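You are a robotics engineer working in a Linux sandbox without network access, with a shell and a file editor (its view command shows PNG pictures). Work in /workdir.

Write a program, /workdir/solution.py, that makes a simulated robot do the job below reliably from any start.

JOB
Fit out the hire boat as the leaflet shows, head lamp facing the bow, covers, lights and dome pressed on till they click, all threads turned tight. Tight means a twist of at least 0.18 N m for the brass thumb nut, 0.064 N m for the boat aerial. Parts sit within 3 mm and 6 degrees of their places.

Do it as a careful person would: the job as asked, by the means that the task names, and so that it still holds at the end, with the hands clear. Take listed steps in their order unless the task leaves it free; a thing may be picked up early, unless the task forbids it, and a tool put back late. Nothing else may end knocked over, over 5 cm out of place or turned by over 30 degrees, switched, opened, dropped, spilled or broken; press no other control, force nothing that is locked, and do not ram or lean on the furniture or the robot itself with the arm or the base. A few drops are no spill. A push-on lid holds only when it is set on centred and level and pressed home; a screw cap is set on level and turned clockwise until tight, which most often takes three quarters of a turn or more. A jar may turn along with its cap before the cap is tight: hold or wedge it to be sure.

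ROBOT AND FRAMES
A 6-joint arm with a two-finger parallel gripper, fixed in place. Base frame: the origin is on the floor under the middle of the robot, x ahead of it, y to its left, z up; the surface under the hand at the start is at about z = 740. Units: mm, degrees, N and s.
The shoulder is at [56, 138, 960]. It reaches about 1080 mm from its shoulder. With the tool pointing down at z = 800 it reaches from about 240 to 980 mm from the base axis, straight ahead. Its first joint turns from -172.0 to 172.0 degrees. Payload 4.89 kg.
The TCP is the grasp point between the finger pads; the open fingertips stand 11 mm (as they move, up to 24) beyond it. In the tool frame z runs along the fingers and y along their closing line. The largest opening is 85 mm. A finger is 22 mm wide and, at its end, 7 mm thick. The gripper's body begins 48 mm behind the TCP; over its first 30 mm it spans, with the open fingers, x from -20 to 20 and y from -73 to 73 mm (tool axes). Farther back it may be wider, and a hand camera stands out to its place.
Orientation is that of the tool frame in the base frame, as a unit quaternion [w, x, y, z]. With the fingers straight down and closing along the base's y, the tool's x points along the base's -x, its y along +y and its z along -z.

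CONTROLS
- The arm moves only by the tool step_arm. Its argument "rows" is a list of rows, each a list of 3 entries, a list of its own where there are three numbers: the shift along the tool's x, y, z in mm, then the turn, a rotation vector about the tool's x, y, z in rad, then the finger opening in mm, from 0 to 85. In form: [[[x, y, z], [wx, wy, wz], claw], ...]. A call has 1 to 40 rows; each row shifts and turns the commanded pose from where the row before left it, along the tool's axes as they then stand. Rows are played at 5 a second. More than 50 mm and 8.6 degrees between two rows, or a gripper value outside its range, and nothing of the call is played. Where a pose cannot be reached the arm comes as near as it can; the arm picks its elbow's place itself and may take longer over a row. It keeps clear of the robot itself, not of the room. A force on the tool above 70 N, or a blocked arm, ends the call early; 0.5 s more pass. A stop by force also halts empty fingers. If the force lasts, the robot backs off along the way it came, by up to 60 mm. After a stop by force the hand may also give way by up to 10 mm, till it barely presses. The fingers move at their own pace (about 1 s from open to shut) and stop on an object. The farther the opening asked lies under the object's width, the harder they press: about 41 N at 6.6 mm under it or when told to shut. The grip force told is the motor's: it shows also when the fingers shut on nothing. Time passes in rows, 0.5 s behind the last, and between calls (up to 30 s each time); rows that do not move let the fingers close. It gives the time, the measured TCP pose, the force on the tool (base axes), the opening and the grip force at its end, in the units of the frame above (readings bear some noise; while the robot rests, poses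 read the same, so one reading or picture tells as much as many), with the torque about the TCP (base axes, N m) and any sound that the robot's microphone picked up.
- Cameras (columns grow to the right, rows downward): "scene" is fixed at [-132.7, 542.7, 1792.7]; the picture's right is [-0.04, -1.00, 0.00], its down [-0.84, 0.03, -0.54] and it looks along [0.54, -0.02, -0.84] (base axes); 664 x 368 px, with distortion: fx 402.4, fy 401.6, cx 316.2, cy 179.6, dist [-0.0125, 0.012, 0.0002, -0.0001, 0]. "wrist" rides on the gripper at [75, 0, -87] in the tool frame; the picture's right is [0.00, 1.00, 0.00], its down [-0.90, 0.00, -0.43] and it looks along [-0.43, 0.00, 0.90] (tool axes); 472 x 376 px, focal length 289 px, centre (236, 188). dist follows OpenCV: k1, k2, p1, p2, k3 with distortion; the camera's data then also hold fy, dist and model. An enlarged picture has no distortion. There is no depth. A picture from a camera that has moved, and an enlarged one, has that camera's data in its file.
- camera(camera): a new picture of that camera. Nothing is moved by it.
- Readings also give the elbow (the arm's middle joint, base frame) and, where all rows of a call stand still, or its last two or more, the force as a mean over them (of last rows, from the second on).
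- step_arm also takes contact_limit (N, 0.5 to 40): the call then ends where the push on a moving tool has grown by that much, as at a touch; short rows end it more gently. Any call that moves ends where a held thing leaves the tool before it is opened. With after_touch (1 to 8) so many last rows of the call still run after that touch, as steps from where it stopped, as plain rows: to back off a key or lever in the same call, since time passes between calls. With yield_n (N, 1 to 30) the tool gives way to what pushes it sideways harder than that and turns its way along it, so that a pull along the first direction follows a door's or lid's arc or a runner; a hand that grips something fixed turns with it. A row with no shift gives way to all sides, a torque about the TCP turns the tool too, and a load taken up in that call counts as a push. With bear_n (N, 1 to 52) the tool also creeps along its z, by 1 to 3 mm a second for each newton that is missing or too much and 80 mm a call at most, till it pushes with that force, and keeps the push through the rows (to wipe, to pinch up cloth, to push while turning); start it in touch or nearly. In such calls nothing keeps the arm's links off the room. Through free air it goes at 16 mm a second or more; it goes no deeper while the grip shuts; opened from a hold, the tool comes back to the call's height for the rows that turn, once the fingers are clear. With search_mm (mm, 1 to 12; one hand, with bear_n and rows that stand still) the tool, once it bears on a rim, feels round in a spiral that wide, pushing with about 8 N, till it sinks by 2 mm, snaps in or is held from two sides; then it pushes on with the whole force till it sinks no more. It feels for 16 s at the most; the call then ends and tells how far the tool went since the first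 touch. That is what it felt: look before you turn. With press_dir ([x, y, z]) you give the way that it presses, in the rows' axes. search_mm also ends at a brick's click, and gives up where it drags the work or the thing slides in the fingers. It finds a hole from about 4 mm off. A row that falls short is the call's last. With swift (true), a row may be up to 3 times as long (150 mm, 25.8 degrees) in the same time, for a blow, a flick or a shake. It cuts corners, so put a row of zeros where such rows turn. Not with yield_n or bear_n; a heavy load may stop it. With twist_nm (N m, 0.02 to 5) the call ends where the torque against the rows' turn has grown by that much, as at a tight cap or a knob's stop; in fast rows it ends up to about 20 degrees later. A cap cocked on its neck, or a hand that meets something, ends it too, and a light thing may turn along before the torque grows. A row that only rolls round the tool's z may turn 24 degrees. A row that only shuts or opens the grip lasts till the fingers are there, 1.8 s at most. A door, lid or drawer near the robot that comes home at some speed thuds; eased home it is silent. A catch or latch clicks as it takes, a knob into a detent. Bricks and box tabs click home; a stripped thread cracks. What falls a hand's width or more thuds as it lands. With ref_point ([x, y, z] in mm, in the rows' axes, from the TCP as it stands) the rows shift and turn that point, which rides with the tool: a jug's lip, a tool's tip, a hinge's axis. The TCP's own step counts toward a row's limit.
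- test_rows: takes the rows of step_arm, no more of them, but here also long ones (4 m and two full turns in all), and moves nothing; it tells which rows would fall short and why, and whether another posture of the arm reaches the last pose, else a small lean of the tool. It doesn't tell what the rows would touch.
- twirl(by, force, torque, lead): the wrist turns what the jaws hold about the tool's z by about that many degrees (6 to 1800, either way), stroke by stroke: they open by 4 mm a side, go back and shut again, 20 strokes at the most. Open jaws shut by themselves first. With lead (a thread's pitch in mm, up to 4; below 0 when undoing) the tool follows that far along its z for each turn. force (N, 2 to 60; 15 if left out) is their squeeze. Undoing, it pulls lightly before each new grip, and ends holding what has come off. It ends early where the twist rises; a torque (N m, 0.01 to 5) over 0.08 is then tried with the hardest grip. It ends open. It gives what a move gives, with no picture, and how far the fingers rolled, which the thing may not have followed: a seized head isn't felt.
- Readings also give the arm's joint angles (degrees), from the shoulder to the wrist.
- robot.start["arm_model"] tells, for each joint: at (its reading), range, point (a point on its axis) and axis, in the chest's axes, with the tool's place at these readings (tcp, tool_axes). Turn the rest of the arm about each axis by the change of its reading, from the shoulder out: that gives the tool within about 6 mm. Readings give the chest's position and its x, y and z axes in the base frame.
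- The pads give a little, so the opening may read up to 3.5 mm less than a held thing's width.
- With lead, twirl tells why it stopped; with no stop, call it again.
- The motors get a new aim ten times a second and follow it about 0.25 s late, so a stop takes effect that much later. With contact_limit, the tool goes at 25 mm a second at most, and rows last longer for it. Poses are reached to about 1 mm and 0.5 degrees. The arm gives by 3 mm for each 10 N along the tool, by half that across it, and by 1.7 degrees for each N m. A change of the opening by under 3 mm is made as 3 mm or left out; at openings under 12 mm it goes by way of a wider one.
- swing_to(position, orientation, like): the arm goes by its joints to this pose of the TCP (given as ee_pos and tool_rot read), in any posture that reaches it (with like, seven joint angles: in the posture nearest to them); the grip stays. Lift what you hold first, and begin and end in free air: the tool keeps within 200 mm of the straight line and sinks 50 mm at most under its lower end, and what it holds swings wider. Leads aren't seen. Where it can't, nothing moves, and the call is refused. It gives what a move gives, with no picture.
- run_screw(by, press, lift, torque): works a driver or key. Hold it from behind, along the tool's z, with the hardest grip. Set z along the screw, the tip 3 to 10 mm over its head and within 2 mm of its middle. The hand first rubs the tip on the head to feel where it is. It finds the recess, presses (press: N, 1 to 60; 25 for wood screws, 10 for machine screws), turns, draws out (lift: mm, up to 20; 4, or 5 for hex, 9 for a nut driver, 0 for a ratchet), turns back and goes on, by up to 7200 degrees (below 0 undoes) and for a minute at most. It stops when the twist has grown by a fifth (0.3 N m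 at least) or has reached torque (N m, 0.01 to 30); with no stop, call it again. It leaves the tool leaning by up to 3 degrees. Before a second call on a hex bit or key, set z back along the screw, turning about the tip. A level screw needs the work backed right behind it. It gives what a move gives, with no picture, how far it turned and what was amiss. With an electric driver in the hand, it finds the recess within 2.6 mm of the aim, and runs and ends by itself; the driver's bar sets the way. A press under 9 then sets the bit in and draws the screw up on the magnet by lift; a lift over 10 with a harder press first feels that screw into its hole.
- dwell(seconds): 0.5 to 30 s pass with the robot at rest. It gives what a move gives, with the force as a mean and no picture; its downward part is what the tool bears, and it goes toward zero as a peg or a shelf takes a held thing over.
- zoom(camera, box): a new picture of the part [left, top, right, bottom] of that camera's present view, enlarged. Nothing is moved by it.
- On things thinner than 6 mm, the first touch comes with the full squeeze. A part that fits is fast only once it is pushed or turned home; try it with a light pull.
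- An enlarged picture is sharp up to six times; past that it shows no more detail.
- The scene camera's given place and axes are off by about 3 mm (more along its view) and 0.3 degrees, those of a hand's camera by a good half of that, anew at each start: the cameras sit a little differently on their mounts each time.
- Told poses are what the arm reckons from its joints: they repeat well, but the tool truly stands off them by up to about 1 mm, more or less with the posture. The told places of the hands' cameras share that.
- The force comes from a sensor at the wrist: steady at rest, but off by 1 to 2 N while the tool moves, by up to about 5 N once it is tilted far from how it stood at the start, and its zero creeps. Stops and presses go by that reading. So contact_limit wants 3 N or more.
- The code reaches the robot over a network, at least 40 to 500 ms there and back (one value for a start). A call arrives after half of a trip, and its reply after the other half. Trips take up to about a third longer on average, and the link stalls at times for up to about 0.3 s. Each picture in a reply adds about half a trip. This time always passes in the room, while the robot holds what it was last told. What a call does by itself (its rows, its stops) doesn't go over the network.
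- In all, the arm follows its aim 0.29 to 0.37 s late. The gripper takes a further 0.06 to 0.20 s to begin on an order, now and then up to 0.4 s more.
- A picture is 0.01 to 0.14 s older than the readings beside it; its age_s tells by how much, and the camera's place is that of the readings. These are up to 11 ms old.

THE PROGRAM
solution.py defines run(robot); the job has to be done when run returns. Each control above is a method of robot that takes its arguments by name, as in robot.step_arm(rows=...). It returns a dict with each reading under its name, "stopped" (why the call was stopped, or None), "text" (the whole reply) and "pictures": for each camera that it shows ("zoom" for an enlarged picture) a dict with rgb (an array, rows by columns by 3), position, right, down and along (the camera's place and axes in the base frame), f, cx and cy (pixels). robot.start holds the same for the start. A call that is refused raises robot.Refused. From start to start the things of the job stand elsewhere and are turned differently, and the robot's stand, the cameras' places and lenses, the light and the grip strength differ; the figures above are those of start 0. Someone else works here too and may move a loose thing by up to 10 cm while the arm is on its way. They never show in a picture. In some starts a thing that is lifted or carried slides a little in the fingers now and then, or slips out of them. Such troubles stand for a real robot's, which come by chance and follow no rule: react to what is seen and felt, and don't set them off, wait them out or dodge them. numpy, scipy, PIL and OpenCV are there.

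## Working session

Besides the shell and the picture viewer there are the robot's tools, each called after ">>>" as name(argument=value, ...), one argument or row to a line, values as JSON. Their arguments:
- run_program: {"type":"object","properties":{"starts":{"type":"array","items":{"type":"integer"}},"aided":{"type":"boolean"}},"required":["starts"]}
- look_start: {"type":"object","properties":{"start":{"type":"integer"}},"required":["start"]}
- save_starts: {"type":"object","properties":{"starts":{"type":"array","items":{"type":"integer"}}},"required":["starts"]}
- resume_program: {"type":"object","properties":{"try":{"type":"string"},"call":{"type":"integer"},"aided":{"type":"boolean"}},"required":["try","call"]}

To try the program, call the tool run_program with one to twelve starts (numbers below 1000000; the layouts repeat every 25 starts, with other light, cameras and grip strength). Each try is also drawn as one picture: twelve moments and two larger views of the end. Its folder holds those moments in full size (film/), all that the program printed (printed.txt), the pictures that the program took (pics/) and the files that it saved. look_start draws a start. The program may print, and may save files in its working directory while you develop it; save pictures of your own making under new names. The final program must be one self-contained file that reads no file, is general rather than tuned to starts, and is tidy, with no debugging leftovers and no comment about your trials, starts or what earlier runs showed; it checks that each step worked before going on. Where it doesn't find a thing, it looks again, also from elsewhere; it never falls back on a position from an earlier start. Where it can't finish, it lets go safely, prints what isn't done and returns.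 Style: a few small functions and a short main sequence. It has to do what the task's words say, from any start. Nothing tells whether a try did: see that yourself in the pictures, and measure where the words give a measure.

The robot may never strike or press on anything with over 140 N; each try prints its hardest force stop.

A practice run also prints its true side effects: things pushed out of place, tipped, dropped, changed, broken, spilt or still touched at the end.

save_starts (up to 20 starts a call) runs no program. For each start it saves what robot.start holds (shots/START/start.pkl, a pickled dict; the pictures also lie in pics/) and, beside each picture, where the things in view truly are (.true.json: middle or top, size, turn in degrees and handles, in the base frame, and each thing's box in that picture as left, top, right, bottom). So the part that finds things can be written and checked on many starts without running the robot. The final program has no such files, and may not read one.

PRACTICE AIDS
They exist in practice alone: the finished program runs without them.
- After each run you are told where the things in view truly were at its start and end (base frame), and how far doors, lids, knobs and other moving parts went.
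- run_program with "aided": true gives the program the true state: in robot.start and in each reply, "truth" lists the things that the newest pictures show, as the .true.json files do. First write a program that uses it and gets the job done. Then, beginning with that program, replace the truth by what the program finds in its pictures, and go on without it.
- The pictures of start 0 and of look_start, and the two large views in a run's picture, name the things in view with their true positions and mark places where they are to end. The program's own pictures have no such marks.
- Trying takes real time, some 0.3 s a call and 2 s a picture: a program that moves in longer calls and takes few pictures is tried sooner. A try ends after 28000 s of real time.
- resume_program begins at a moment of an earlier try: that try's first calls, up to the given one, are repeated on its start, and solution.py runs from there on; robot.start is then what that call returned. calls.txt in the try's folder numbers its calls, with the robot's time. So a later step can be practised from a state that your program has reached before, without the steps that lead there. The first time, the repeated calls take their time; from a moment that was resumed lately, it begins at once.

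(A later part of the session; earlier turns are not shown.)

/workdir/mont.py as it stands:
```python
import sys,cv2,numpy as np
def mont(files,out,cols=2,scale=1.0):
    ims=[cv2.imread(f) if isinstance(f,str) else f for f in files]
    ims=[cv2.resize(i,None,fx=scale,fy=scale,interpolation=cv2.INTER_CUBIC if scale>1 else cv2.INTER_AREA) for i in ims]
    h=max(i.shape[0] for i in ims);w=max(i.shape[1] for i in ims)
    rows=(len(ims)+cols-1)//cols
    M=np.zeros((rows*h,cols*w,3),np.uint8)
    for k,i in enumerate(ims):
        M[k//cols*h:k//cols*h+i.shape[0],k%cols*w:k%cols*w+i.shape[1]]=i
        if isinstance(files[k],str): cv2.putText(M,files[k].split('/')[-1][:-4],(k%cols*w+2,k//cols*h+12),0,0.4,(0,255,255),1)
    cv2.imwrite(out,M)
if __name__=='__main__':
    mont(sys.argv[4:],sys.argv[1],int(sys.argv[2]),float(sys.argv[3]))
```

>>> run_program(
  starts=[0],
  aided=true,
)

```text
start 0: the program ran to its end; ended at 296 s after 197 calls; force stops 0; side effects: hb dome1 is still touched; picture: runs/009_start0/film.png
truly, at the start (base frame, mm): hire boat hull middle [562.0, 421.0, 827.0], turned -45.0 degrees; boat power pack middle [947.0, 165.0, 763.0], turned -36.0 degrees; boat power pack middle [760.0, 71.0, 763.0], turned 134.0 degrees; radio receiver middle [764.0, 451.0, 760.0], turned -1.0 degrees; speed controller middle [635.0, 578.0, 760.0], turned 18.0 degrees; drive motor middle [111.0, 576.0, 764.0], turned -166.0 degrees; drive motor middle [176.0, 705.0, 764.0], turned -124.0 degrees; bait hopper middle [224.0, 852.0, 767.0], turned -40.0 degrees; bait hopper middle [512.0, 781.0, 767.0], turned 165.0 degrees; boat cowl middle [338.0, 388.0, 761.0], turned 133.0 degrees; boat handle middle [559.0, 154.0, 761.0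], turned 144.0 degrees; motor cover middle [393.0, 710.0, 760.0], turned 7.0 degrees; motor cover middle [254.0, 601.0, 760.0], turned -36.0 degrees; brass thumb nut middle [809.0, 139.0, 748.0], turned 103.0 degrees; brass thumb nut middle [714.0, 156.0, 748.0], turned 20.0 degrees; red side light middle [949.0, 252.0, 751.0], turned -23.0 degrees
truly, at the end (base frame, mm): hire boat hull middle [562.0, 421.0, 827.0], turned -45.0 degrees; boat power pack middle [567.0, 415.0, 826.0], turned -45.0 degrees; boat power pack middle [513.0, 469.0, 826.0], turned 135.0 degrees; radio receiver middle [458.0, 524.0, 829.0], turned 135.0 degrees; speed controller middle [621.0, 362.0, 829.0], turned 134.0 degrees; drive motor middle [485.0, 594.0, 833.0], turned -103.0 degrees; bait hopper middle [224.0, 852.0, 767.0], turned -40.0 degrees; bait hopper middle [512.0, 781.0, 767.0], turned 165.0 degrees; boat cowl middle [338.0, 388.0, 761.0], turned 133.0 degrees; boat handle middle [559.0, 154.0, 761.0], turned 144.0 degrees; motor cover middle [393.0, 710.0, 760.0], turned 7.0 degrees; motor cover middle [254.0, 601.0, 820.0], turned -36.0 degrees; brass thumb nut middle [809.0, 139.0, 748.0], turned 103.0 degrees; brass thumb nut middle [714.0, 156.0, 748.0], turned 20.0 degrees; red side light middle [949.0, 252.0, 751.0], turned -23.0 degrees; green side light middle [876.0, 304.0, 751.0], turned -51.0 degrees
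motor cover: no free way
EXC
```

```bash
cd /workdir; cat runs/009_start0/log.txt | cut -c1-260; ls runs/009_start0/ov | head -50 | tr '\n' ' '
```

```text
[1]     dwell {'seconds': 0.5}  F [0.4, -0.3, 0.0] M [0.04, 0.06, 0.0] w 85.2 | None | mean force: [0.24, -0.15, -0.11]
[5]     dwell {'seconds': 0.5}  F [0.4, -0.5, 0.4] M [0.06, 0.05, -0.01] w 85.2 | None | mean force: [0.47, -0.47, 0.21]
[8]     dwell {'seconds': 0.5}  F [0.1, 0.0, 0.7] M [0.01, 0.01, -0.01] w 85.2 | None | mean force: [-0.06, -0.2, 0.24]
[11]     dwell {'seconds': 0.5}  F [0.5, 0.2, 0.1] M [-0.01, 0.06, -0.02] w 85.2 | None | mean force: [0.44, -0.02, 0.12]
[14]     dwell {'seconds': 0.5}  F [0.6, 0.2, -0.3] M [-0.05, 0.07, -0.01] w 85.2 | None | mean force: [0.69, 0.14, -0.03]
[17]     dwell {'seconds': 0.5}  F [0.8, -0.2, 0.6] M [-0.01, 0.14, 0.0] w 85.2 | None | mean force: [0.9, -0.1, 0.66]
[20]     dwell {'seconds': 0.5}  F [1.3, 0.0, 0.4] M [-0.01, 0.18, 0.02] w 85.2 | None | mean force: [1.42, 0.2, 0.51]
[23]     dwell {'seconds': 0.5}  F [0.7, 0.1, 0.1] M [-0.03, 0.08, 0.0] w 85.2 | None | mean force: [0.79, 0.16, 0.01]
[26]     dwell {'seconds': 0.5}  F [-0.1, 0.4, -0.9] M [-0.04, 0.0, -0.01] w 85.2 | None | mean force: [0.0, 0.45, -0.86]
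[29]     dwell {'seconds': 0.5}  F [0.4, 0.6, -0.6] M [-0.09, 0.04, -0.01] w 85.2 | None | mean force: [0.26, 0.48, -0.29]
[30] survey missing []
[30] == step 0 begins after call 30
[30] power pack at [946.3 164.8 740. ] mount tilt 0 cost 6 skew 0 clock None real 79
[32]     dwell {'seconds': 0.5}  F [-0.4, -0.1, 0.5] M [0.02, -0.06, 0.0] w 56.4 | None | mean force: [0.03, -0.24, 0.32]
[34]   confirm [-0.3 -0.5  0.   0.   0.   0. ] like 0.90
[36]     step_arm {'contact_limit': 5}  F [0.3, -0.2, 0.6] M [0.03, 0.03, -0.01] w 56.4 | None | 
[38]     step_arm {}  F [0.0, -0.3, 0.0] M [-0.02, -0.01, -0.02] w 36.0 | None | mean force: [-0.08, 0.02, 0.24]
[40]     dwell {'seconds': 0.5}  F [0.3, 0.1, -2.5] M [-0.01, 0.03, -0.02] w 36.0 | None | mean force: [0.18, -0.13, -2.5]
[41]   gauge [ 0.1 -0.1 -0.2  0.   0.2  0.1] sup 0.96 w 36.0
[43]     dwell {'seconds': 0.5}  F [-0.1, -0.2, -1.6] M [0.04, -0.01, -0.01] w 36.0 | None | mean force: [-0.12, -0.17, -1.57]
[44]   gauge [ 0.3 -0.  -5.6 -0.1  0.2  0.1] sup 0.96 w 36.0
[45]   hull [-0.2  0.2  0.2  0.   0.1  0. ] sup 0.91
[47]     dwell {'seconds': 0.5}  F [-0.1, 0.1, -1.6] M [-0.03, -0.01, 0.01] w 36.0 | None | mean force: [-0.01, 0.1, -1.63]
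[48]   gauge [-0.1 -0.   0.1  0.   0.1  0. ] sup 0.97 w 36.0
[49]   hull [-0.1 -0.2 -0.  -0.  -0.   0. ] sup 0.91
[51]     step_arm {'contact_limit': 5} dz=2.4 F [0.0, 0.1, -1.5] M [-0.01, -0.01, -0.01] w 36.0 | stopped in row 17: the force on the tool changed by as much as was asked; the commanded pose now lies on the row's line, as far along as the tool got | stopped in
[52]     step_arm {} dz=2.6 F [0.1, 0.0, 0.5] M [0.0, 0.01, -0.01] w 44.5 | None | mean force: [0.12, -0.21, -0.1]
[54] == step 1 begins after call 54
[54] power pack at [760.5  70.2 740. ] mount tilt 0 cost 6 skew 0 clock 113.9 real 126
[56]     dwell {'seconds': 0.5}  F [0.1, 0.2, 0.1] M [-0.02, 0.01, 0.0] w 56.4 | None | mean force: [0.38, -0.19, 0.32]
[58]   confirm [ 0.8 -0.   0.   0.   0.  -0.1] like 0.88
[60]     step_arm {'contact_limit': 5}  F [0.2, -0.1, 0.5] M [0.01, 0.03, 0.0] w 56.4 | None | 
[62]     step_arm {}  F [-0.5, 0.4, 0.4] M [-0.08, -0.03, -0.01] w 36.0 | None | mean force: [0.08, -0.02, 0.37]
[64]     dwell {'seconds': 0.5}  F [0.2, -0.5, -2.5] M [0.06, 0.03, -0.02] w 36.0 | None | mean force: [0.29, -0.32, -2.39]
[65]   gauge [-0.9  0.   0.4  0.2  0.2  0.2] sup 0.96 w 36.0
[67]     dwell {'seconds': 0.5}  F [0.3, 0.0, -1.7] M [0.0, 0.05, -0.01] w 36.0 | None | mean force: [0.25, -0.18, -1.58]
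[68]   gauge [ 0.4  0.   0.5  0.  -0.1  0. ] sup 0.92 w 36.0
[69]   hull [ 0.4  0.2 -0.1 -0.  -0.1 -0.1] sup 0.83
[71]     dwell {'seconds': 0.5}  F [0.6, 0.1, -1.4] M [-0.03, 0.09, 0.0] w 36.0 | None | mean force: [0.37, -0.13, -1.4]
[72]   gauge [ 0.  -0.  -0.   0.  -0.1  0. ] sup 0.92 w 36.0
[73]   hull [-0.2 -0.   0.3 -0.   0.   0. ] sup 0.86
[75]     dwell {'seconds': 0.5}  F [0.0, -0.3, -1.5] M [0.04, 0.01, -0.02] w 36.0 | None | mean force: [0.16, -0.36, -1.51]
[76]   gauge [ 0.  -0.  -0.  -0.1 -0.1  0. ] sup 0.91 w 36.0
[77]   hull [-0.1 -0.1  0.2  0.  -0.1 -0. ] sup 0.86
[79]     step_arm {'contact_limit': 5} dz=2.2 F [0.8, -0.6, -1.4] M [0.09, 0.07, 0.0] w 36.0 | stopped in row 16: the force on the tool changed by as much as was asked; the commanded pose now lies on the row's line, as far along as the tool got | stopped in ro
[80]     step_arm {} dz=2.3 F [0.8, -0.4, 0.2] M [0.06, 0.13, -0.01] w 44.5 | None | mean force: [0.5, -0.49, 0.07]
[82] == step 2 begins after call 82
[82] speed controller at [634.4 577.3 740. ] mount tilt 0 cost 6 skew 0 clock 148.9 real 166
[84]     dwell {'seconds': 0.5}  F [0.3, 0.1, 0.3] M [-0.01, 0.04, -0.02] w 56.4 | None | mean force: [0.32, -0.04, 0.34]
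[86]   confirm [-0.6  0.7  0.   0.   0.  -2.9] like 0.59
[88]     step_arm {'contact_limit': 5}  F [0.2, -0.4, 0.3] M [0.05, 0.03, -0.01] w 56.4 | None | 
[90]     step_arm {}  F [0.2, -0.3, 0.5] M [0.04, 0.01, -0.02] w 36.0 | None | mean force: [0.27, -0.24, 0.37]
[92]     dwell {'seconds': 0.5}  F [0.4, -0.1, -0.5] M [0.02, 0.06, -0.04] w 36.0 | None | mean force: [0.45, -0.14, -0.69]
[93]   gauge [ 4.1 -0.7 -6.4 -1.   1.9  0.1] sup 0.68 w 36.0
[95]     dwell {'seconds': 0.5}  F [0.2, 0.5, -0.2] M [-0.09, 0.02, -0.02] w 36.0 | None | mean force: [0.25, 0.34, -0.08]
[96]   gauge [-0.3  0.4  0.4  0.1  0.1  0. ] sup 0.69 w 36.0
[97]   hull [ 0.3 -0.1 -0.3 -0.   0.1  0. ] sup 0.76
[99]     dwell {'seconds': 0.5}  F [0.2, 0.0, 0.1] M [-0.01, 0.01, 0.0] w 36.0 | None | mean force: [0.17, -0.01, 0.11]
[100]   gauge [-4.  -0.   0.   0.1  4.5 -0.3] sup 0.91 w 36.0
[101]   hull [-0.1  0.3 -0.3 -0.  -0.1 -0.1] sup 0.71
[103]     dwell {'seconds': 0.5}  F [0.3, 0.0, -0.5] M [-0.01, 0.03, -0.04] w 36.0 | None | mean force: [0.3, 0.13, -0.4]
[104]   gauge [-0.6  0.1  2.8  0.4 -1.8 -0.3] sup 0.82 w 36.0
[105]   hull [ 0.1 -0.1  0.3 -0.   0.1 -0. ] sup 0.76
[107]     dwell {'seconds': 0.5}  F [0.3, -0.5, -0.5] M [0.07, 0.02, -0.02] w 36.0 | None | mean force: [0.35, -0.45, -0.43]
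[108]   gauge [ 0.9  0.   0.3 -0.  -1.3  0.4] sup 0.87 w 36.0
[109]   hull [-0.  -0.3 -0.1 -0.  -0.   0.1] sup 0.75
[111]     step_arm {'contact_limit': 5} dz=16.0 F [0.6, 0.8, -1.0] M [-0.01, -0.01, -0.03] w 36.0 | stopped in row 8: the force on the tool changed by as much as was asked; the commanded pose now lies on the row's line, as far along as the tool got | stopped i
[112]     step_arm {} dz=15.9 F [0.3, 0.0, -0.1] M [-0.02, 0.05, -0.03] w 43.9 | None | mean force: [0.32, 0.12, -0.2]
[114] == step 3 begins after call 114
[114] radio receiver at [763.3 450.3 740. ] mount tilt 0 cost 6 skew 0 clock 185.5 real 212
[116]     dwell {'seconds': 0.5}  F [0.0, -0.5, 0.4] M [0.07, 0.01, -0.02] w 46.8 | None | mean force: [0.18, -0.42, 0.46]
[118]   confirm [-0.5  0.5  0.   0.   0.  -0.1] like 0.68
[120]     step_arm {'contact_limit': 5}  F [-0.1, 0.3, 0.2] M [-0.05, -0.01, -0.01] w 46.8 | None | 
[122]     step_arm {}  F [0.1, -0.5, 0.1] M [0.07, 0.02, 0.0] w 26.0 | None | mean force: [0.21, -0.04, 0.2]
[124]     dwell {'seconds': 0.5}  F [0.1, -0.2, -0.9] M [0.04, 0.0, -0.02] w 26.0 | None | mean force: [0.17, -0.29, -0.75]
[125]   gauge [-0.6 -0.  -0.5  0.1  0.3 -0.1] sup 0.81 w 26.0
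[127]     dwell {'seconds': 0.5}  F [0.1, -0.3, 0.6] M [0.03, 0.01, -0.01] w 26.0 | None | mean force: [0.05, -0.28, 0.41]
[128]   gauge [ 0.1  0.2  0.2  0.2  0.8 -0. ] sup 0.91 w 26.0
[129]   hull [ 0.   0.1  0.1  0.  -0.  -0.1] sup 0.75
[131]     dwell {'seconds': 0.5}  F [0.3, -0.3, -0.2] M [0.04, 0.04, -0.01] w 26.0 | None | mean force: [0.1, -0.15, -0.13]
[132]   gauge [ 0.1 -0.   0.3 -0.1  0.1 -0. ] sup 0.91 w 26.0
[133]   hull [ 0.2 -0.1 -0.2  0.   0.   0. ] sup 0.71
[135]     step_arm {'contact_limit': 5} dz=4.0 F [0.2, 0.2, -0.1] M [-0.03, 0.01, -0.01] w 26.0 | stopped in row 15: the force on the tool changed by as much as was asked; the commanded pose now lies on the row's line, as far along as the tool got | stopped in
[136]     step_arm {} dz=4.0 F [-0.1, -0.4, 0.4] M [0.07, 0.0, -0.03] w 34.8 | None | mean force: [-0.04, -0.11, 0.31]
[138] == step 4 begins after call 138
[138] drive motor at [110.8 575.3 740. ] mount tilt 0 cost 9 skew 0 clock 219.5 real 252
[140]     dwell {'seconds': 0.5}  F [0.3, -0.1, 0.4] M [-0.01, 0.03, -0.02] w 47.6 | None | mean force: [0.15, 0.06, 0.57]
[142]   confirm [0.4 0.4 0.  0.  0.  0. ] like 0.63
[144]     step_arm {'contact_limit': 5}  F [0.1, 0.2, 0.3] M [-0.04, 0.01, -0.01] w 47.6 | None | 
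[146]     step_arm {}  F [0.5, -0.2, 0.1] M [-0.02, 0.06, -0.03] w 27.6 | None | mean force: [0.52, -0.13, 0.24]
[148]     dwell {'seconds': 0.5}  F [0.2, -0.4, -1.7] M [0.05, 0.02, -0.03] w 27.6 | None | mean force: [0.01, -0.22, -1.68]
[149]   gauge [ 0.4 -0.  -0.  -0.1 -0.9  0. ] sup 0.90 w 27.6
[151]     dwell {'seconds': 0.5}  F [0.3, -0.2, -0.6] M [0.03, 0.03, 0.0] w 27.6 | None | mean force: [0.41, -0.09, -0.48]
[152]   gauge [-0.1  0.  -0.2  0.   0.3  0. ] sup 0.85 w 27.6
[153]   hull [ 0.1 -0.  -0.3  0.1 -0.1 -0. ] sup 0.77
[155]     dwell {'seconds': 0.5}  F [-0.1, 0.0, -0.6] M [-0.01, -0.02, -0.02] w 27.6 | None | mean force: [0.1, 0.05, -0.41]
[156]   gauge [-0.1 -0.   0.2 -0.   0.1  0.1] sup 0.91 w 27.6
[157]   hull [ 0.2 -0.  -0.1 -0.1  0.1  0.1] sup 0.75
[159]     step_arm {'contact_limit': 5} dz=22.9 F [1.0, 3.1, -1.2] M [0.19, -0.01, -0.02] w 27.6 | stopped in row 8: the force on the tool changed by as much as was asked; the commanded pose now lies on the row's line, as far along as the tool got | stopped in
[160]     step_arm {} dz=24.0 F [0.0, 0.1, 0.0] M [-0.02, 0.0, -0.02] w 36.4 | None | mean force: [-0.09, 0.32, -0.18]
[162] == step 5 begins after call 162
[162] drive motor at [175.4 704.3 740. ] mount tilt 0 cost 9 skew 0 clock 249.6 real 291
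[164]     dwell {'seconds': 0.5}  F [0.3, 0.3, 0.1] M [-0.04, 0.05, -0.01] w 48.4 | None | mean force: [0.31, 0.15, 0.25]
[166]   confirm [-0.4  0.5  0.   0.   0.   0. ] like 0.70
[168]     step_arm {'contact_limit': 5}  F [0.2, -0.4, 0.3] M [0.06, 0.02, -0.03] w 48.4 | None | 
[170]     step_arm {}  F [-0.2, -0.3, 0.5] M [0.06, 0.01, -0.02] w 27.9 | None | mean force: [0.21, -0.47, 0.34]
[172]     dwell {'seconds': 0.5}  F [0.4, -0.1, -1.4] M [0.02, 0.05, -0.04] w 27.9 | None | mean force: [0.31, 0.13, -1.33]
[173]   gauge [ 0.1 -0.1  0.3  0.8 -0.5  0. ] sup 0.93 w 27.9
[175]     dwell {'seconds': 0.5}  F [0.5, 0.2, -0.8] M [-0.03, 0.07, -0.02] w 27.6 | None | mean force: [0.37, 0.07, -0.87]
[176]   gauge [-0.2 -0.1 -0.3  0.2  0.2 -0. ] sup 0.86 w 27.6
[177]   hull [-0.   0.3 -0.6  0.  -0.  -0.1] sup 0.76
[179]     dwell {'seconds': 0.5}  F [-0.2, -0.2, -0.5] M [0.02, -0.04, -0.01] w 27.6 | None | mean force: [-0.08, 0.0, -0.36]
[180]   gauge [ 0.1 -0.1  0.1 -0.  -0.   0.1] sup 0.91 w 27.6
[181]   hull [ 0.  -0.1  0.3  0.1  0.   0. ] sup 0.73
[183]     step_arm {'contact_limit': 5} dz=3.2 F [-0.3, -0.1, 0.3] M [0.04, 0.04, -0.02] w 27.6 | stopped in row 18: the force on the tool changed by as much as was asked; the commanded pose now lies on the row's line, as far along as the tool got | stopped in
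[184]     step_arm {} dz=3.3 F [0.6, 0.0, 0.4] M [0.0, 0.07, -0.01] w 36.4 | None | mean force: [0.36, 0.0, 0.47]
[186] == step 6 begins after call 186
[186] motor cover at [254.7 600.  740. ] mount tilt 0 cost 0 skew 0 clock 281.2 real 334
[188]     dwell {'seconds': 0.5}  F [0.5, 0.0, 0.3] M [0.0, 0.06, 0.0] w 66.4 | None | mean force: [0.24, 0.03, 0.32]
[190]   confirm [-1.2  0.4  0.   0.   0.   0. ] like 0.73
[192]     step_arm {'contact_limit': 5}  F [0.4, -0.1, 0.5] M [0.0, 0.05, 0.0] w 66.4 | None | 
[194]     step_arm {}  F [0.5, -0.2, 0.5] M [0.03, 0.06, -0.02] w 45.6 | None | mean force: [0.28, -0.09, 0.62]
[196]     dwell {'seconds': 0.5}  F [0.3, 0.1, -0.6] M [-0.03, 0.02, -0.02] w 45.6 | None | mean force: [0.31, 0.05, -0.74]
[197]   gauge [ 0.1  1.1 -0.1  2.2 -0.1  0. ] sup 0.90 w 45.6
[197]  !! travel no free way
[197] Traceback (most recent call last):
  File "solution.py", line 1271, in run
    _run(robot)
    ~~~~^^^^^^^
  File "solution.py", line 1198, in run
    do_step(arm, world, step)
    ~~~~~~~^^^^^^^^^^^^^^^^^^
  File "solution.py", line 1277, in do_step
    if STEPS.index(step)<LAST: return _do(arm,world,step)
                                      ~~~^^^^^^^^^^^^^^^^
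  File "solution.py", line 1228, in g
    try: r=f(*a,**k)
           ~^^^^^^^^
  File "solution.py", line 1183, in do_step
    elif mount(arm, world, step, grip.width):
         ~~~~~^^^^^^^^^^^^^^^^^^^^^^^^^^^^^^
  File "solution.py", line 1168, in mount
    travel(arm, world, *lifted(target @ inv(arm.in_hand), step.entry + 25))
    ~~~~~~^^^^^^^^^^^^^^^^^^^^^^^^^^^^^^^^^^^^^^^^^^^^^^^^^^^^^^^^^^^^^^^^^
  File "solution.py", line 1228, in g
    try: r=f(*a,**k)
           ~^^^^^^^^
  File "solution.py", line 692, in travel
    raise Trouble("no free way")
<run_path>.Trouble: no free way

[197] end clock None real 351.2240307331085
0034_see.png 0041_hand.png 0044_hand.png 0045_hull.png 0048_hand.png 0049_hull.png 0058_see.png 0065_hand.png 0068_hand.png 0069_hull.png 0072_hand.png 0073_hull.png 0076_hand.png 0077_hull.png 0086_see.png 0093_hand.png 0096_hand.png 0097_hull.png 0100_hand.png 0101_hull.png 0104_hand.png 0105_hull.png 0108_hand.png 0109_hull.png 0118_see.png 0125_hand.png 0128_hand.png 0129_hull.png 0132_hand.png 0133_hull.png 0142_see.png 0149_hand.png 0152_hand.png 0153_hull.png 0156_hand.png 0157_hull.png 0166_see.png 0173_hand.png 0176_hand.png 0177_hull.png 0180_hand.png 0181_hull.png 0190_see.png 0197_hand.png 
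```

```bash
cd /workdir && ls && wc -l src/*.py dbg.py lib.py && cat src/head.py src/a_geom.py src/b_models.py
```

```text
base0.py
build.sh
c1.py
c2.py
c3.py
c4.py
c5.py
c6.py
c7.py
dbg.py
dev.py
e1.py
e2.py
e3.py
e4.py
lib.py
m1.py
m2.py
m3.py
m4.py
meas.py
mk.sh
mont.py
p1.py
pics
runs
shots
solution.py
src
start0
t1.py
tmp
  169 src/a_geom.py
  115 src/b_models.py
   52 src/c_hand.py
  222 src/d_see.py
  132 src/e_arm.py
  148 src/f_world.py
  181 src/g_plan.py
  153 src/h_work.py
   12 src/head.py
   77 dbg.py
   32 lib.py
 1293 total
import collections
import functools
import itertools
import math

import cv2
import numpy as np
from numpy.linalg import inv, norm
from scipy.spatial import ConvexHull
from scipy.spatial.transform import Rotation


# ---------------------------------------------------------------- geometry

FAR = 25.0


def pose(rotation=np.eye(3), position=(0, 0, 0)):
    T = np.eye(4)
    T[:3, :3], T[:3, 3] = rotation, position
    return T


def shift(x, y, z):
    return pose(position=(x, y, z))


def turn(axis, degrees):
    i, j = {"x": (1, 2), "y": (2, 0), "z": (0, 1)}[axis]
    c, s = math.cos(math.radians(degrees)), math.sin(math.radians(degrees))
    T = np.eye(4)
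    T[i, i], T[i, j], T[j, i], T[j, j] = c, -s, s, c
    return T


def nudge(d):
    """Pose from a shift in mm and a rotation vector in degrees."""
    return pose(cv2.Rodrigues(np.radians(np.array(d[3:], float)))[0], d[:3])


def between(A, B):
    """The nudge that leads from pose A to pose B, in A's axes."""
    D = inv(A) @ B
    return np.r_[D[:3, 3], Rotation.from_matrix(D[:3, :3]).as_rotvec(degrees=True)]


def about(point, rotation):
    return shift(*point) @ rotation @ shift(*-np.asarray(point))


def moved(T, points):
    return np.asarray(points, float) @ T[:3, :3].T + T[:3, 3]


def heading(vector):
    return math.degrees(math.atan2(vector[1], vector[0]))


def wrap(degrees):
    return (degrees + 180) % 360 - 180


def rect(x, y, length, width, z):
    return np.array([(x + i * length / 2, y + j * width / 2, z) for i, j in ((1, 1), (-1, 1), (-1, -1), (1, -1))])


def ring(x, y, radius, z, sides=36):
    a = np.arange(sides) * 2 * np.pi / sides
    return np.c_[x + radius * np.cos(a), y + radius * np.sin(a), np.full(sides, z)]


def box(x, y, length, width, z0, z1):
    return np.r_[rect(x, y, length, width, z0), rect(x, y, length, width, z1)]


def lathe(x, y, *profile, sides=36):
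    return np.vstack([ring(x, y, radius, z, sides) for radius, z in profile])


def within(points, low, high):
    return points[((points > low) & (points < high)).all(1)]


class Solid:
    """The convex hull of some points."""

    def __init__(self, points):
        self.corners = np.asarray(points, float)
        self.hull = ConvexHull(self.corners)
        self.planes = np.unique(self.hull.equations.round(5), axis=0)
        self.low, self.high = self.corners.min(0), self.corners.max(0)
        self.middle = (self.low + self.high) / 2
        self.radius = norm(self.corners - self.middle, axis=1).max()

    def heights(self, points):
        return points @ self.planes[:, :3].T + self.planes[:, 3]

    def edges(self):
        """Rows of both ends and the normals of the two faces that meet there."""
        normals = self.hull.equations[:, :3]
        return [(*self.corners[np.delete(self.hull.simplices[i], k)], normals[i], normals[j])
                for i, neighbours in enumerate(self.hull.neighbors) for k, j in enumerate(neighbours)
                if j > i and normals[i] @ normals[j] < 0.9999]


class Shape:
    """A union of convex solids with flat marks on it, and points along all its edges."""

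    def __init__(self, solids, marks=(), spacing=1.5):
        self.solids = [Solid(points) for points in solids]
        self.corners = np.vstack(solids)
        self.low, self.high = self.corners.min(0), self.corners.max(0)
        self.middle = (self.low + self.high) / 2
        self.radius = norm(self.corners - self.middle, axis=1).max()
        edges = [edge for solid in self.solids for edge in solid.edges()]
        for loop in marks:
            normal = np.cross(loop[1] - loop[0], loop[2] - loop[1])
            edges += [(a, b, normal / norm(normal), normal / norm(normal)) for a, b in zip(loop, np.roll(loop, -1, 0))]
        a, b, left, right = np.array(edges).transpose(1, 0, 2)
        length = norm(b - a, axis=1)
        count = np.maximum(1, np.round(length / spacing)).astype(int)
        edge = np.repeat(np.arange(len(a)), count)
        along = np.concatenate([(np.arange(n) + 0.5) / n for n in count])
        self.points = a[edge] + (b - a)[edge] * along[:, None]
        self.tangents, self.left, self.right = ((b - a) / length[:, None])[edge], left[edge], right[edge]
        bend = (self.left * self.right).sum(1)
        self.sharp = (bend < 0.6) | (bend > 0.99999)
        self.sparse = self.points[np.unique(np.round(self.points / 3), axis=0, return_index=True)[1]]

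    def skin(self, count):
        """Points spread evenly over the outer surface, and their normals."""
        faces = np.vstack([solid.corners[solid.hull.simplices] for solid in self.solids])
        normals = np.vstack([solid.hull.equations[:, :3] for solid in self.solids])
        area = norm(np.cross(faces[:, 1] - faces[:, 0], faces[:, 2] - faces[:, 0]), axis=1)
        face = np.searchsorted(np.cumsum(area), (np.arange(count) + 0.5) / count * area.sum())
        a, b = (np.arange(1, count + 1) * ratio % 1 for ratio in (0.754878, 0.56984))
        a, b = np.where(a + b > 1, (1 - a, 1 - b), (a, b))
        points = np.einsum("kn,nkj->nj", [1 - a - b, a, b], faces[face])
        outer = np.all([solid.heights(points).max(1) > -0.1 for solid in self.solids], 0)
        return points[outer], normals[face][outer]

    def blocks(self, points, eye, margin=0.0):
        """Which of the points are hidden from the eye by this shape, grown by the margin."""
        hidden = np.zeros(len(points), bool)
        rays = points - eye
        rays = rays / norm(rays, axis=1)[:, None]
        for solid in self.solids:
            sight = solid.middle - eye
            near = np.flatnonzero(~hidden & (sight @ sight - (rays @ sight) ** 2 < (solid.radius + abs(margin)) ** 2))
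            if len(near):
                heights = solid.heights(points[near]) - margin
                rate = solid.heights(eye) - margin - heights + 1e-9
                cross = -heights / rate
                hidden[near] = np.where(rate < 0, cross, 0).max(1) < np.where(rate > 0, cross, 1).min(1)
        return hidden

    def distance(self, points):
        """How near the nearest of the points comes (FAR at the most, below 0 inside)."""
        points, nearest = within(points, self.low - FAR, self.high + FAR), FAR
        for solid in self.solids if len(points) else ():
            near = within(points, solid.low - FAR, solid.high + FAR)
            if len(near):
                nearest = min(nearest, solid.heights(near).max(1).min())
        return nearest

    def edges_seen(self, eye):
        """Points and tangents of the outline, creases and marks as seen from the eye."""
        rays = eye - self.points
        left, right = (rays * self.left).sum(1) > 0, (rays * self.right).sum(1) > 0
        chosen = np.flatnonzero((left != right) | (left & self.sharp))
        if len(self.solids) > 1:
            chosen = chosen[~self.blocks(self.points[chosen], eye, -0.2)]
        return self.points[chosen], self.tangents[chosen]


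def gap(a, A, b, B):
    """The clearance between shape a at pose A and shape b at pose B."""
    if norm(moved(A, a.middle) - moved(B, b.middle)) > a.radius + b.radius + FAR:
        return FAR
    D = inv(B) @ A
    return min(b.distance(moved(D, a.sparse)), a.distance(moved(inv(D), b.sparse)))
# ---------------------------------------------------------------- the kit

BENCH, DECK = 740.0, 85.0
BOW = [(115 + 110 * math.cos(a), 105 * math.sin(a)) for a in np.radians(np.linspace(-90, 90, 12))]
OUTLINE = np.array([(x, y, 0) for x, y in [(-225, -105), *BOW, (-225, 105)]])


def peg(x, y, radius, z0, z1, chamfer):
    return lathe(x, y, (radius, z0), (radius, z1 - chamfer), (radius - chamfer, z1), sides=24)


def prism(outline, z0, z1):
    return np.r_[outline + (0, 0, z0), outline + (0, 0, z1)]


FITTINGS = [*(peg(x, 0, 3, -1, 90, 1.2) for x in (55, -115)),
            *(peg(-177, y, 20.2, -1, 9, 1.2) for y in (-67, 67)),
            *(peg(90, y, 4.6, -1, 11, 1.3) for y in (-72, 72)),
            np.r_[box(178, 0, 11.8, 11.8, -1, 10.2), rect(178, 0, 8.8, 8.8, 11.7)],
            peg(-207, 0, 3, -1, 14, 1.2)]
HULL_TOP = Shape([prism(OUTLINE, -0.3, 0), *FITTINGS],
                 [*(rect(-30, y, 128.4, 48.4, 0) for y in (-69, 69)),
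                  *(rect(x, 0, 71.2, 37.2, 0) for x in (8, -68)),
                  rect(-147, 0, 37.2, 27.2, 0), rect(83, 0, 27.2, 37.2, 0),
                  *(ring(90, y, 16, 0) for y in (-72, 72))], spacing=2.5)
HULL = Shape([prism(OUTLINE, -20, 0), prism(OUTLINE * 1.03, -40, -12), prism(OUTLINE * (1, 0.95, 1), -DECK, -30),
              box(-230, 0, 30, 180, -DECK, -35), *FITTINGS], spacing=4)
LEAN = shift(0, 0, 5) @ turn("x", 60)
LEAFLET = Shape([np.r_[moved(LEAN, rect(0, 153, 426, 306, 0)), rect(0, 100, 426, 204, 0)]], spacing=4)


# Bounds of log(red / green), log(blue / green) and log(brightness).
COLOURS = {"wood": ((0.12, -0.44, 0), (0.3, -0.18, 9)), "olive": ((-0.2, -0.48, 0), (0.05, -0.17, 9)),
           "light": ((-0.09, -0.19, 4.55), (0.15, 0.14, 9)), "dark": ((-0.09, -0.18, 0), (0.16, 0.12, 5.1)),
           "metal": ((-0.09, -0.19, 0), (0.16, 0.14, 9)), "brass": ((0.06, -3, 0), (0.46, -0.47, 9)),
           "yellow": ((0.06, -4, 0), (0.48, -0.7, 9)), "orange": ((0.42, -3, 0), (1, -0.38, 9)),
           "red": ((0.5, -0.38, 0), (3, 0.2, 9)), "purple": ((0.14, 0.08, 0), (0.9, 2, 9)),
           "blue": ((-2, 0.14, 0), (0.04, 2, 9)), "green": ((-3, -2, 0), (-0.22, 0, 9)), "any": ((-9, -9, 0), (9, 9, 9))}


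class Kind:
    """A sort of thing: its shape (z up and x forward when mounted), colours, symmetry and grips.

    inlay is a second colour and the regions that have it. period is the turn about z after which
    the thing looks the same, 0 for a round one. A hold is a point, the width there and the bearing
    of the fingers' closing line from y. bulk is the room that it takes, where that isn't its shape.
    """

    def __init__(self, name, shape, colour, inlay=(), period=180, holds=(), rest=np.eye(4), bulk=None):
        self.name, self.shape, self.colour, self.period, self.holds, self.rest = name, shape, colour, period, holds, rest
        self.bulk = bulk or shape
        self.skin, self.normals = shape.skin(500)
        self.paint = np.full(len(self.skin), colour, object)
        for region in inlay[1:]:
            self.paint[Solid(region).heights(self.skin).max(1) < 0] = inlay[0]

    def resting(self, rotation):
        """The pose in which it rests on z = 0, turned so, with its middle over the origin."""
        corners = moved(rotation, self.shape.corners)
        return shift(*-moved(rotation, self.shape.middle)[:2], -corners[:, 2].min()) @ rotation


def side_light(colour):
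    body = lathe(0, 0, (11.5, 0), (11.5, 19), (10.2, 24.5), (7, 28), (3, 29), sides=24)
    return Kind(colour + " light", Shape([body], [ring(0, 0, 4.65, 0)[::-1]]), colour,
                ("dark", box(0, 0, 30, 30, 1.5, 5.5)), 0, [((0, 0, 14), 23, 0)], turn("y", 90))


BOAT = Kind("hull", HULL_TOP, "olive", period=360, bulk=HULL)
CARD = Kind("leaflet", Shape([moved(LEAN, box(0, 153, 426, 306, -1, 0)), box(0, 105, 426, 198, 0, 1)],
                             [moved(LEAN, rect(0, 153, 412, 294, 0))], 4), "light", period=360)
PACK = Kind("power pack", Shape([box(0, 0, 70, 36, 0, 46)], [rect(0, 0, 50.4, 26.4, 46)]),
            "blue", ("light", box(0, 0, 50.4, 26.4, 45, 47)), 180,
            [*(((x, 0, 37), 36, 0) for x in (0, -18, 18)), ((0, 0, 37), 70, 90)])
CONTROLLER = Kind("speed controller", Shape([box(0, 0, 26, 36, 0, 41)]), "purple", (), 180,
                  [((0, 0, 31), 36, 0), ((0, 0, 31), 26, 90)])
RECEIVER = Kind("radio receiver", Shape([box(0, 0, 36, 26, 0, 40)], [rect(0, 0, 26, 18.7, 40)]),
                "orange", ("dark", box(0, 0, 26, 18.7, 39, 41)), 180, [((0, 0, 31), 26, 0), ((0, 0, 31), 36, 90)])
MOTOR = Kind("drive motor", Shape([lathe(0, 0, (14, 0), (14, 41), (13.4, 44.7)), lathe(0, 0, (4, 44), (4, 48), sides=24)]),
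             "dark", ("any", box(0, 0, 30, 30, -1, 41)), 0, [((0, 0, 36), 28, 0)])
COVER = Kind("motor cover", Shape([lathe(0, 0, (23, 0), (23, 37), (21.5, 40))]), "light", (), 0, [((0, 0, 24), 46, 0)])
COWL = Kind("cowl", Shape([np.r_[box(0, 0, 300, 54, 0, 9), rect(-10.5, 0, 279, 54, 32)], peg(-131, 0, 4.6, 31, 42, 1.3)],
                          [ring(x, 0, 4.1, 32) for x in (80, -90)], 2), "dark", (), 360, [((x, 0, 19), 54, 0) for x in (-5, -25, 15)])
HANDLE = Kind("handle", Shape([box(0, 0, 196, 24, 32, 42), *(lathe(x, 0, (10.7, 0), (10.7, 33), sides=24) for x in (-85, 85))],
                              [rect(0, 0, 100, 24, 42), *(ring(x, 0, 4.4, 42) for x in (-85, 85))]),
              "dark", ("metal", box(-75, 0, 50, 30, -1, 43), box(75, 0, 50, 30, -1, 43)), 180,
              [((x, 0, 37), 24, 0) for x in (0, -25, 25)])
NUT = Kind("thumb nut", Shape([lathe(0, 0, (14.8, 4), (14.8, 17)), lathe(0, 0, (8, 0), (8, 5))], [ring(0, 0, 3.3, 17)]),
           "brass", (), 0, [((0, 0, 12), 29.6, 0)])
AERIAL = Kind("aerial", Shape([lathe(0, 0, (12, 0), (12, 16), (8.9, 20.5), sides=24),
                               lathe(0, 0, (8.9, 20), (8.9, 70.5), (3.2, 81), sides=24),
                               lathe(0, 0, (3, 80), (3, 146), sides=12), lathe(0, 0, (4, 145), (4, 155), sides=12)]),
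              "dark", ("any", box(0, 0, 30, 30, -1, 20.5)), 0, [((0, 0, 112), 6, 0), ((0, 0, 45), 17.8, 0)])
HOPPER = Kind("hopper", Shape([np.r_[rect(0, 0, 120.5, 43, 0), rect(0, 0, 129.4, 49.4, 55)]], [rect(0, 0, 124.4, 44.4, 55)]),
              "yellow", (), 180, [*(((0, y, 47), 2.5, 0) for y in (-23, 23)), ((0, 0, 47), 49.4, 0),
                                  *(((x, 0, 47), 2.5, 90) for x in (-63, 63))],
              bulk=Shape([*(np.r_[rect(0, 20.3 * n, 120.5, 2.5, 0), rect(0, 23.5 * n, 129.4, 2.5, 55)] for n in (-1, 1)),
                          *(np.r_[rect(59 * n, 0, 2.5, 43, 0), rect(63.5 * n, 0, 2.5, 49.4, 55)] for n in (-1, 1))]))
LAMP = Kind("head lamp", Shape([box(0, 0, 28, 40, 0, 30)]), "light", (), 180, [((0, 0, 18), 40, 0)])
GREEN, RED = side_light("green"), side_light("red")
DOME = Kind("dome", Shape([lathe(0, 0, (18, 0), (18, 15), (16, 20), (11, 23), (4, 24))]), "light", (), 0, [((0, 0, 12), 36, 0)])

# The leaflet's steps: the part, its seat on the hull, how far above the seat it first engages, and how it is fixed.
Step = collections.namedtuple("Step", "kind seat entry click twist", defaults=(False, 0))
STEPS = [Step(PACK, (8, 0, -24), 24), Step(PACK, (-68, 0, -24), 24),
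         Step(CONTROLLER, (83, 0, -20), 20), Step(RECEIVER, (-147, 0, -20), 20),
         Step(MOTOR, (-177, 67, -18), 27), Step(MOTOR, (-177, -67, -18), 27),
         Step(COVER, (-177, 67, 0), 30, click=True), Step(COVER, (-177, -67, 0), 30, click=True),
         Step(COWL, (-25, 0, 0), 90), Step(HANDLE, (-30, 0, 32), 58),
         Step(NUT, (55, 0, 74), 16, twist=0.18), Step(NUT, (-115, 0, 74), 16, twist=0.18),
         Step(AERIAL, (-207, 0, 0), 14, twist=0.064),
         Step(HOPPER, (-30, 69, -20), 20), Step(HOPPER, (-30, -69, -20), 20),
         Step(LAMP, (178, 0, 0), 12, click=True),
         Step(GREEN, (90, -72, 0), 11, click=True), Step(RED, (90, 72, 0), 11, click=True),
         Step(DOME, (-156, 0, 32), 10, click=True)]
```

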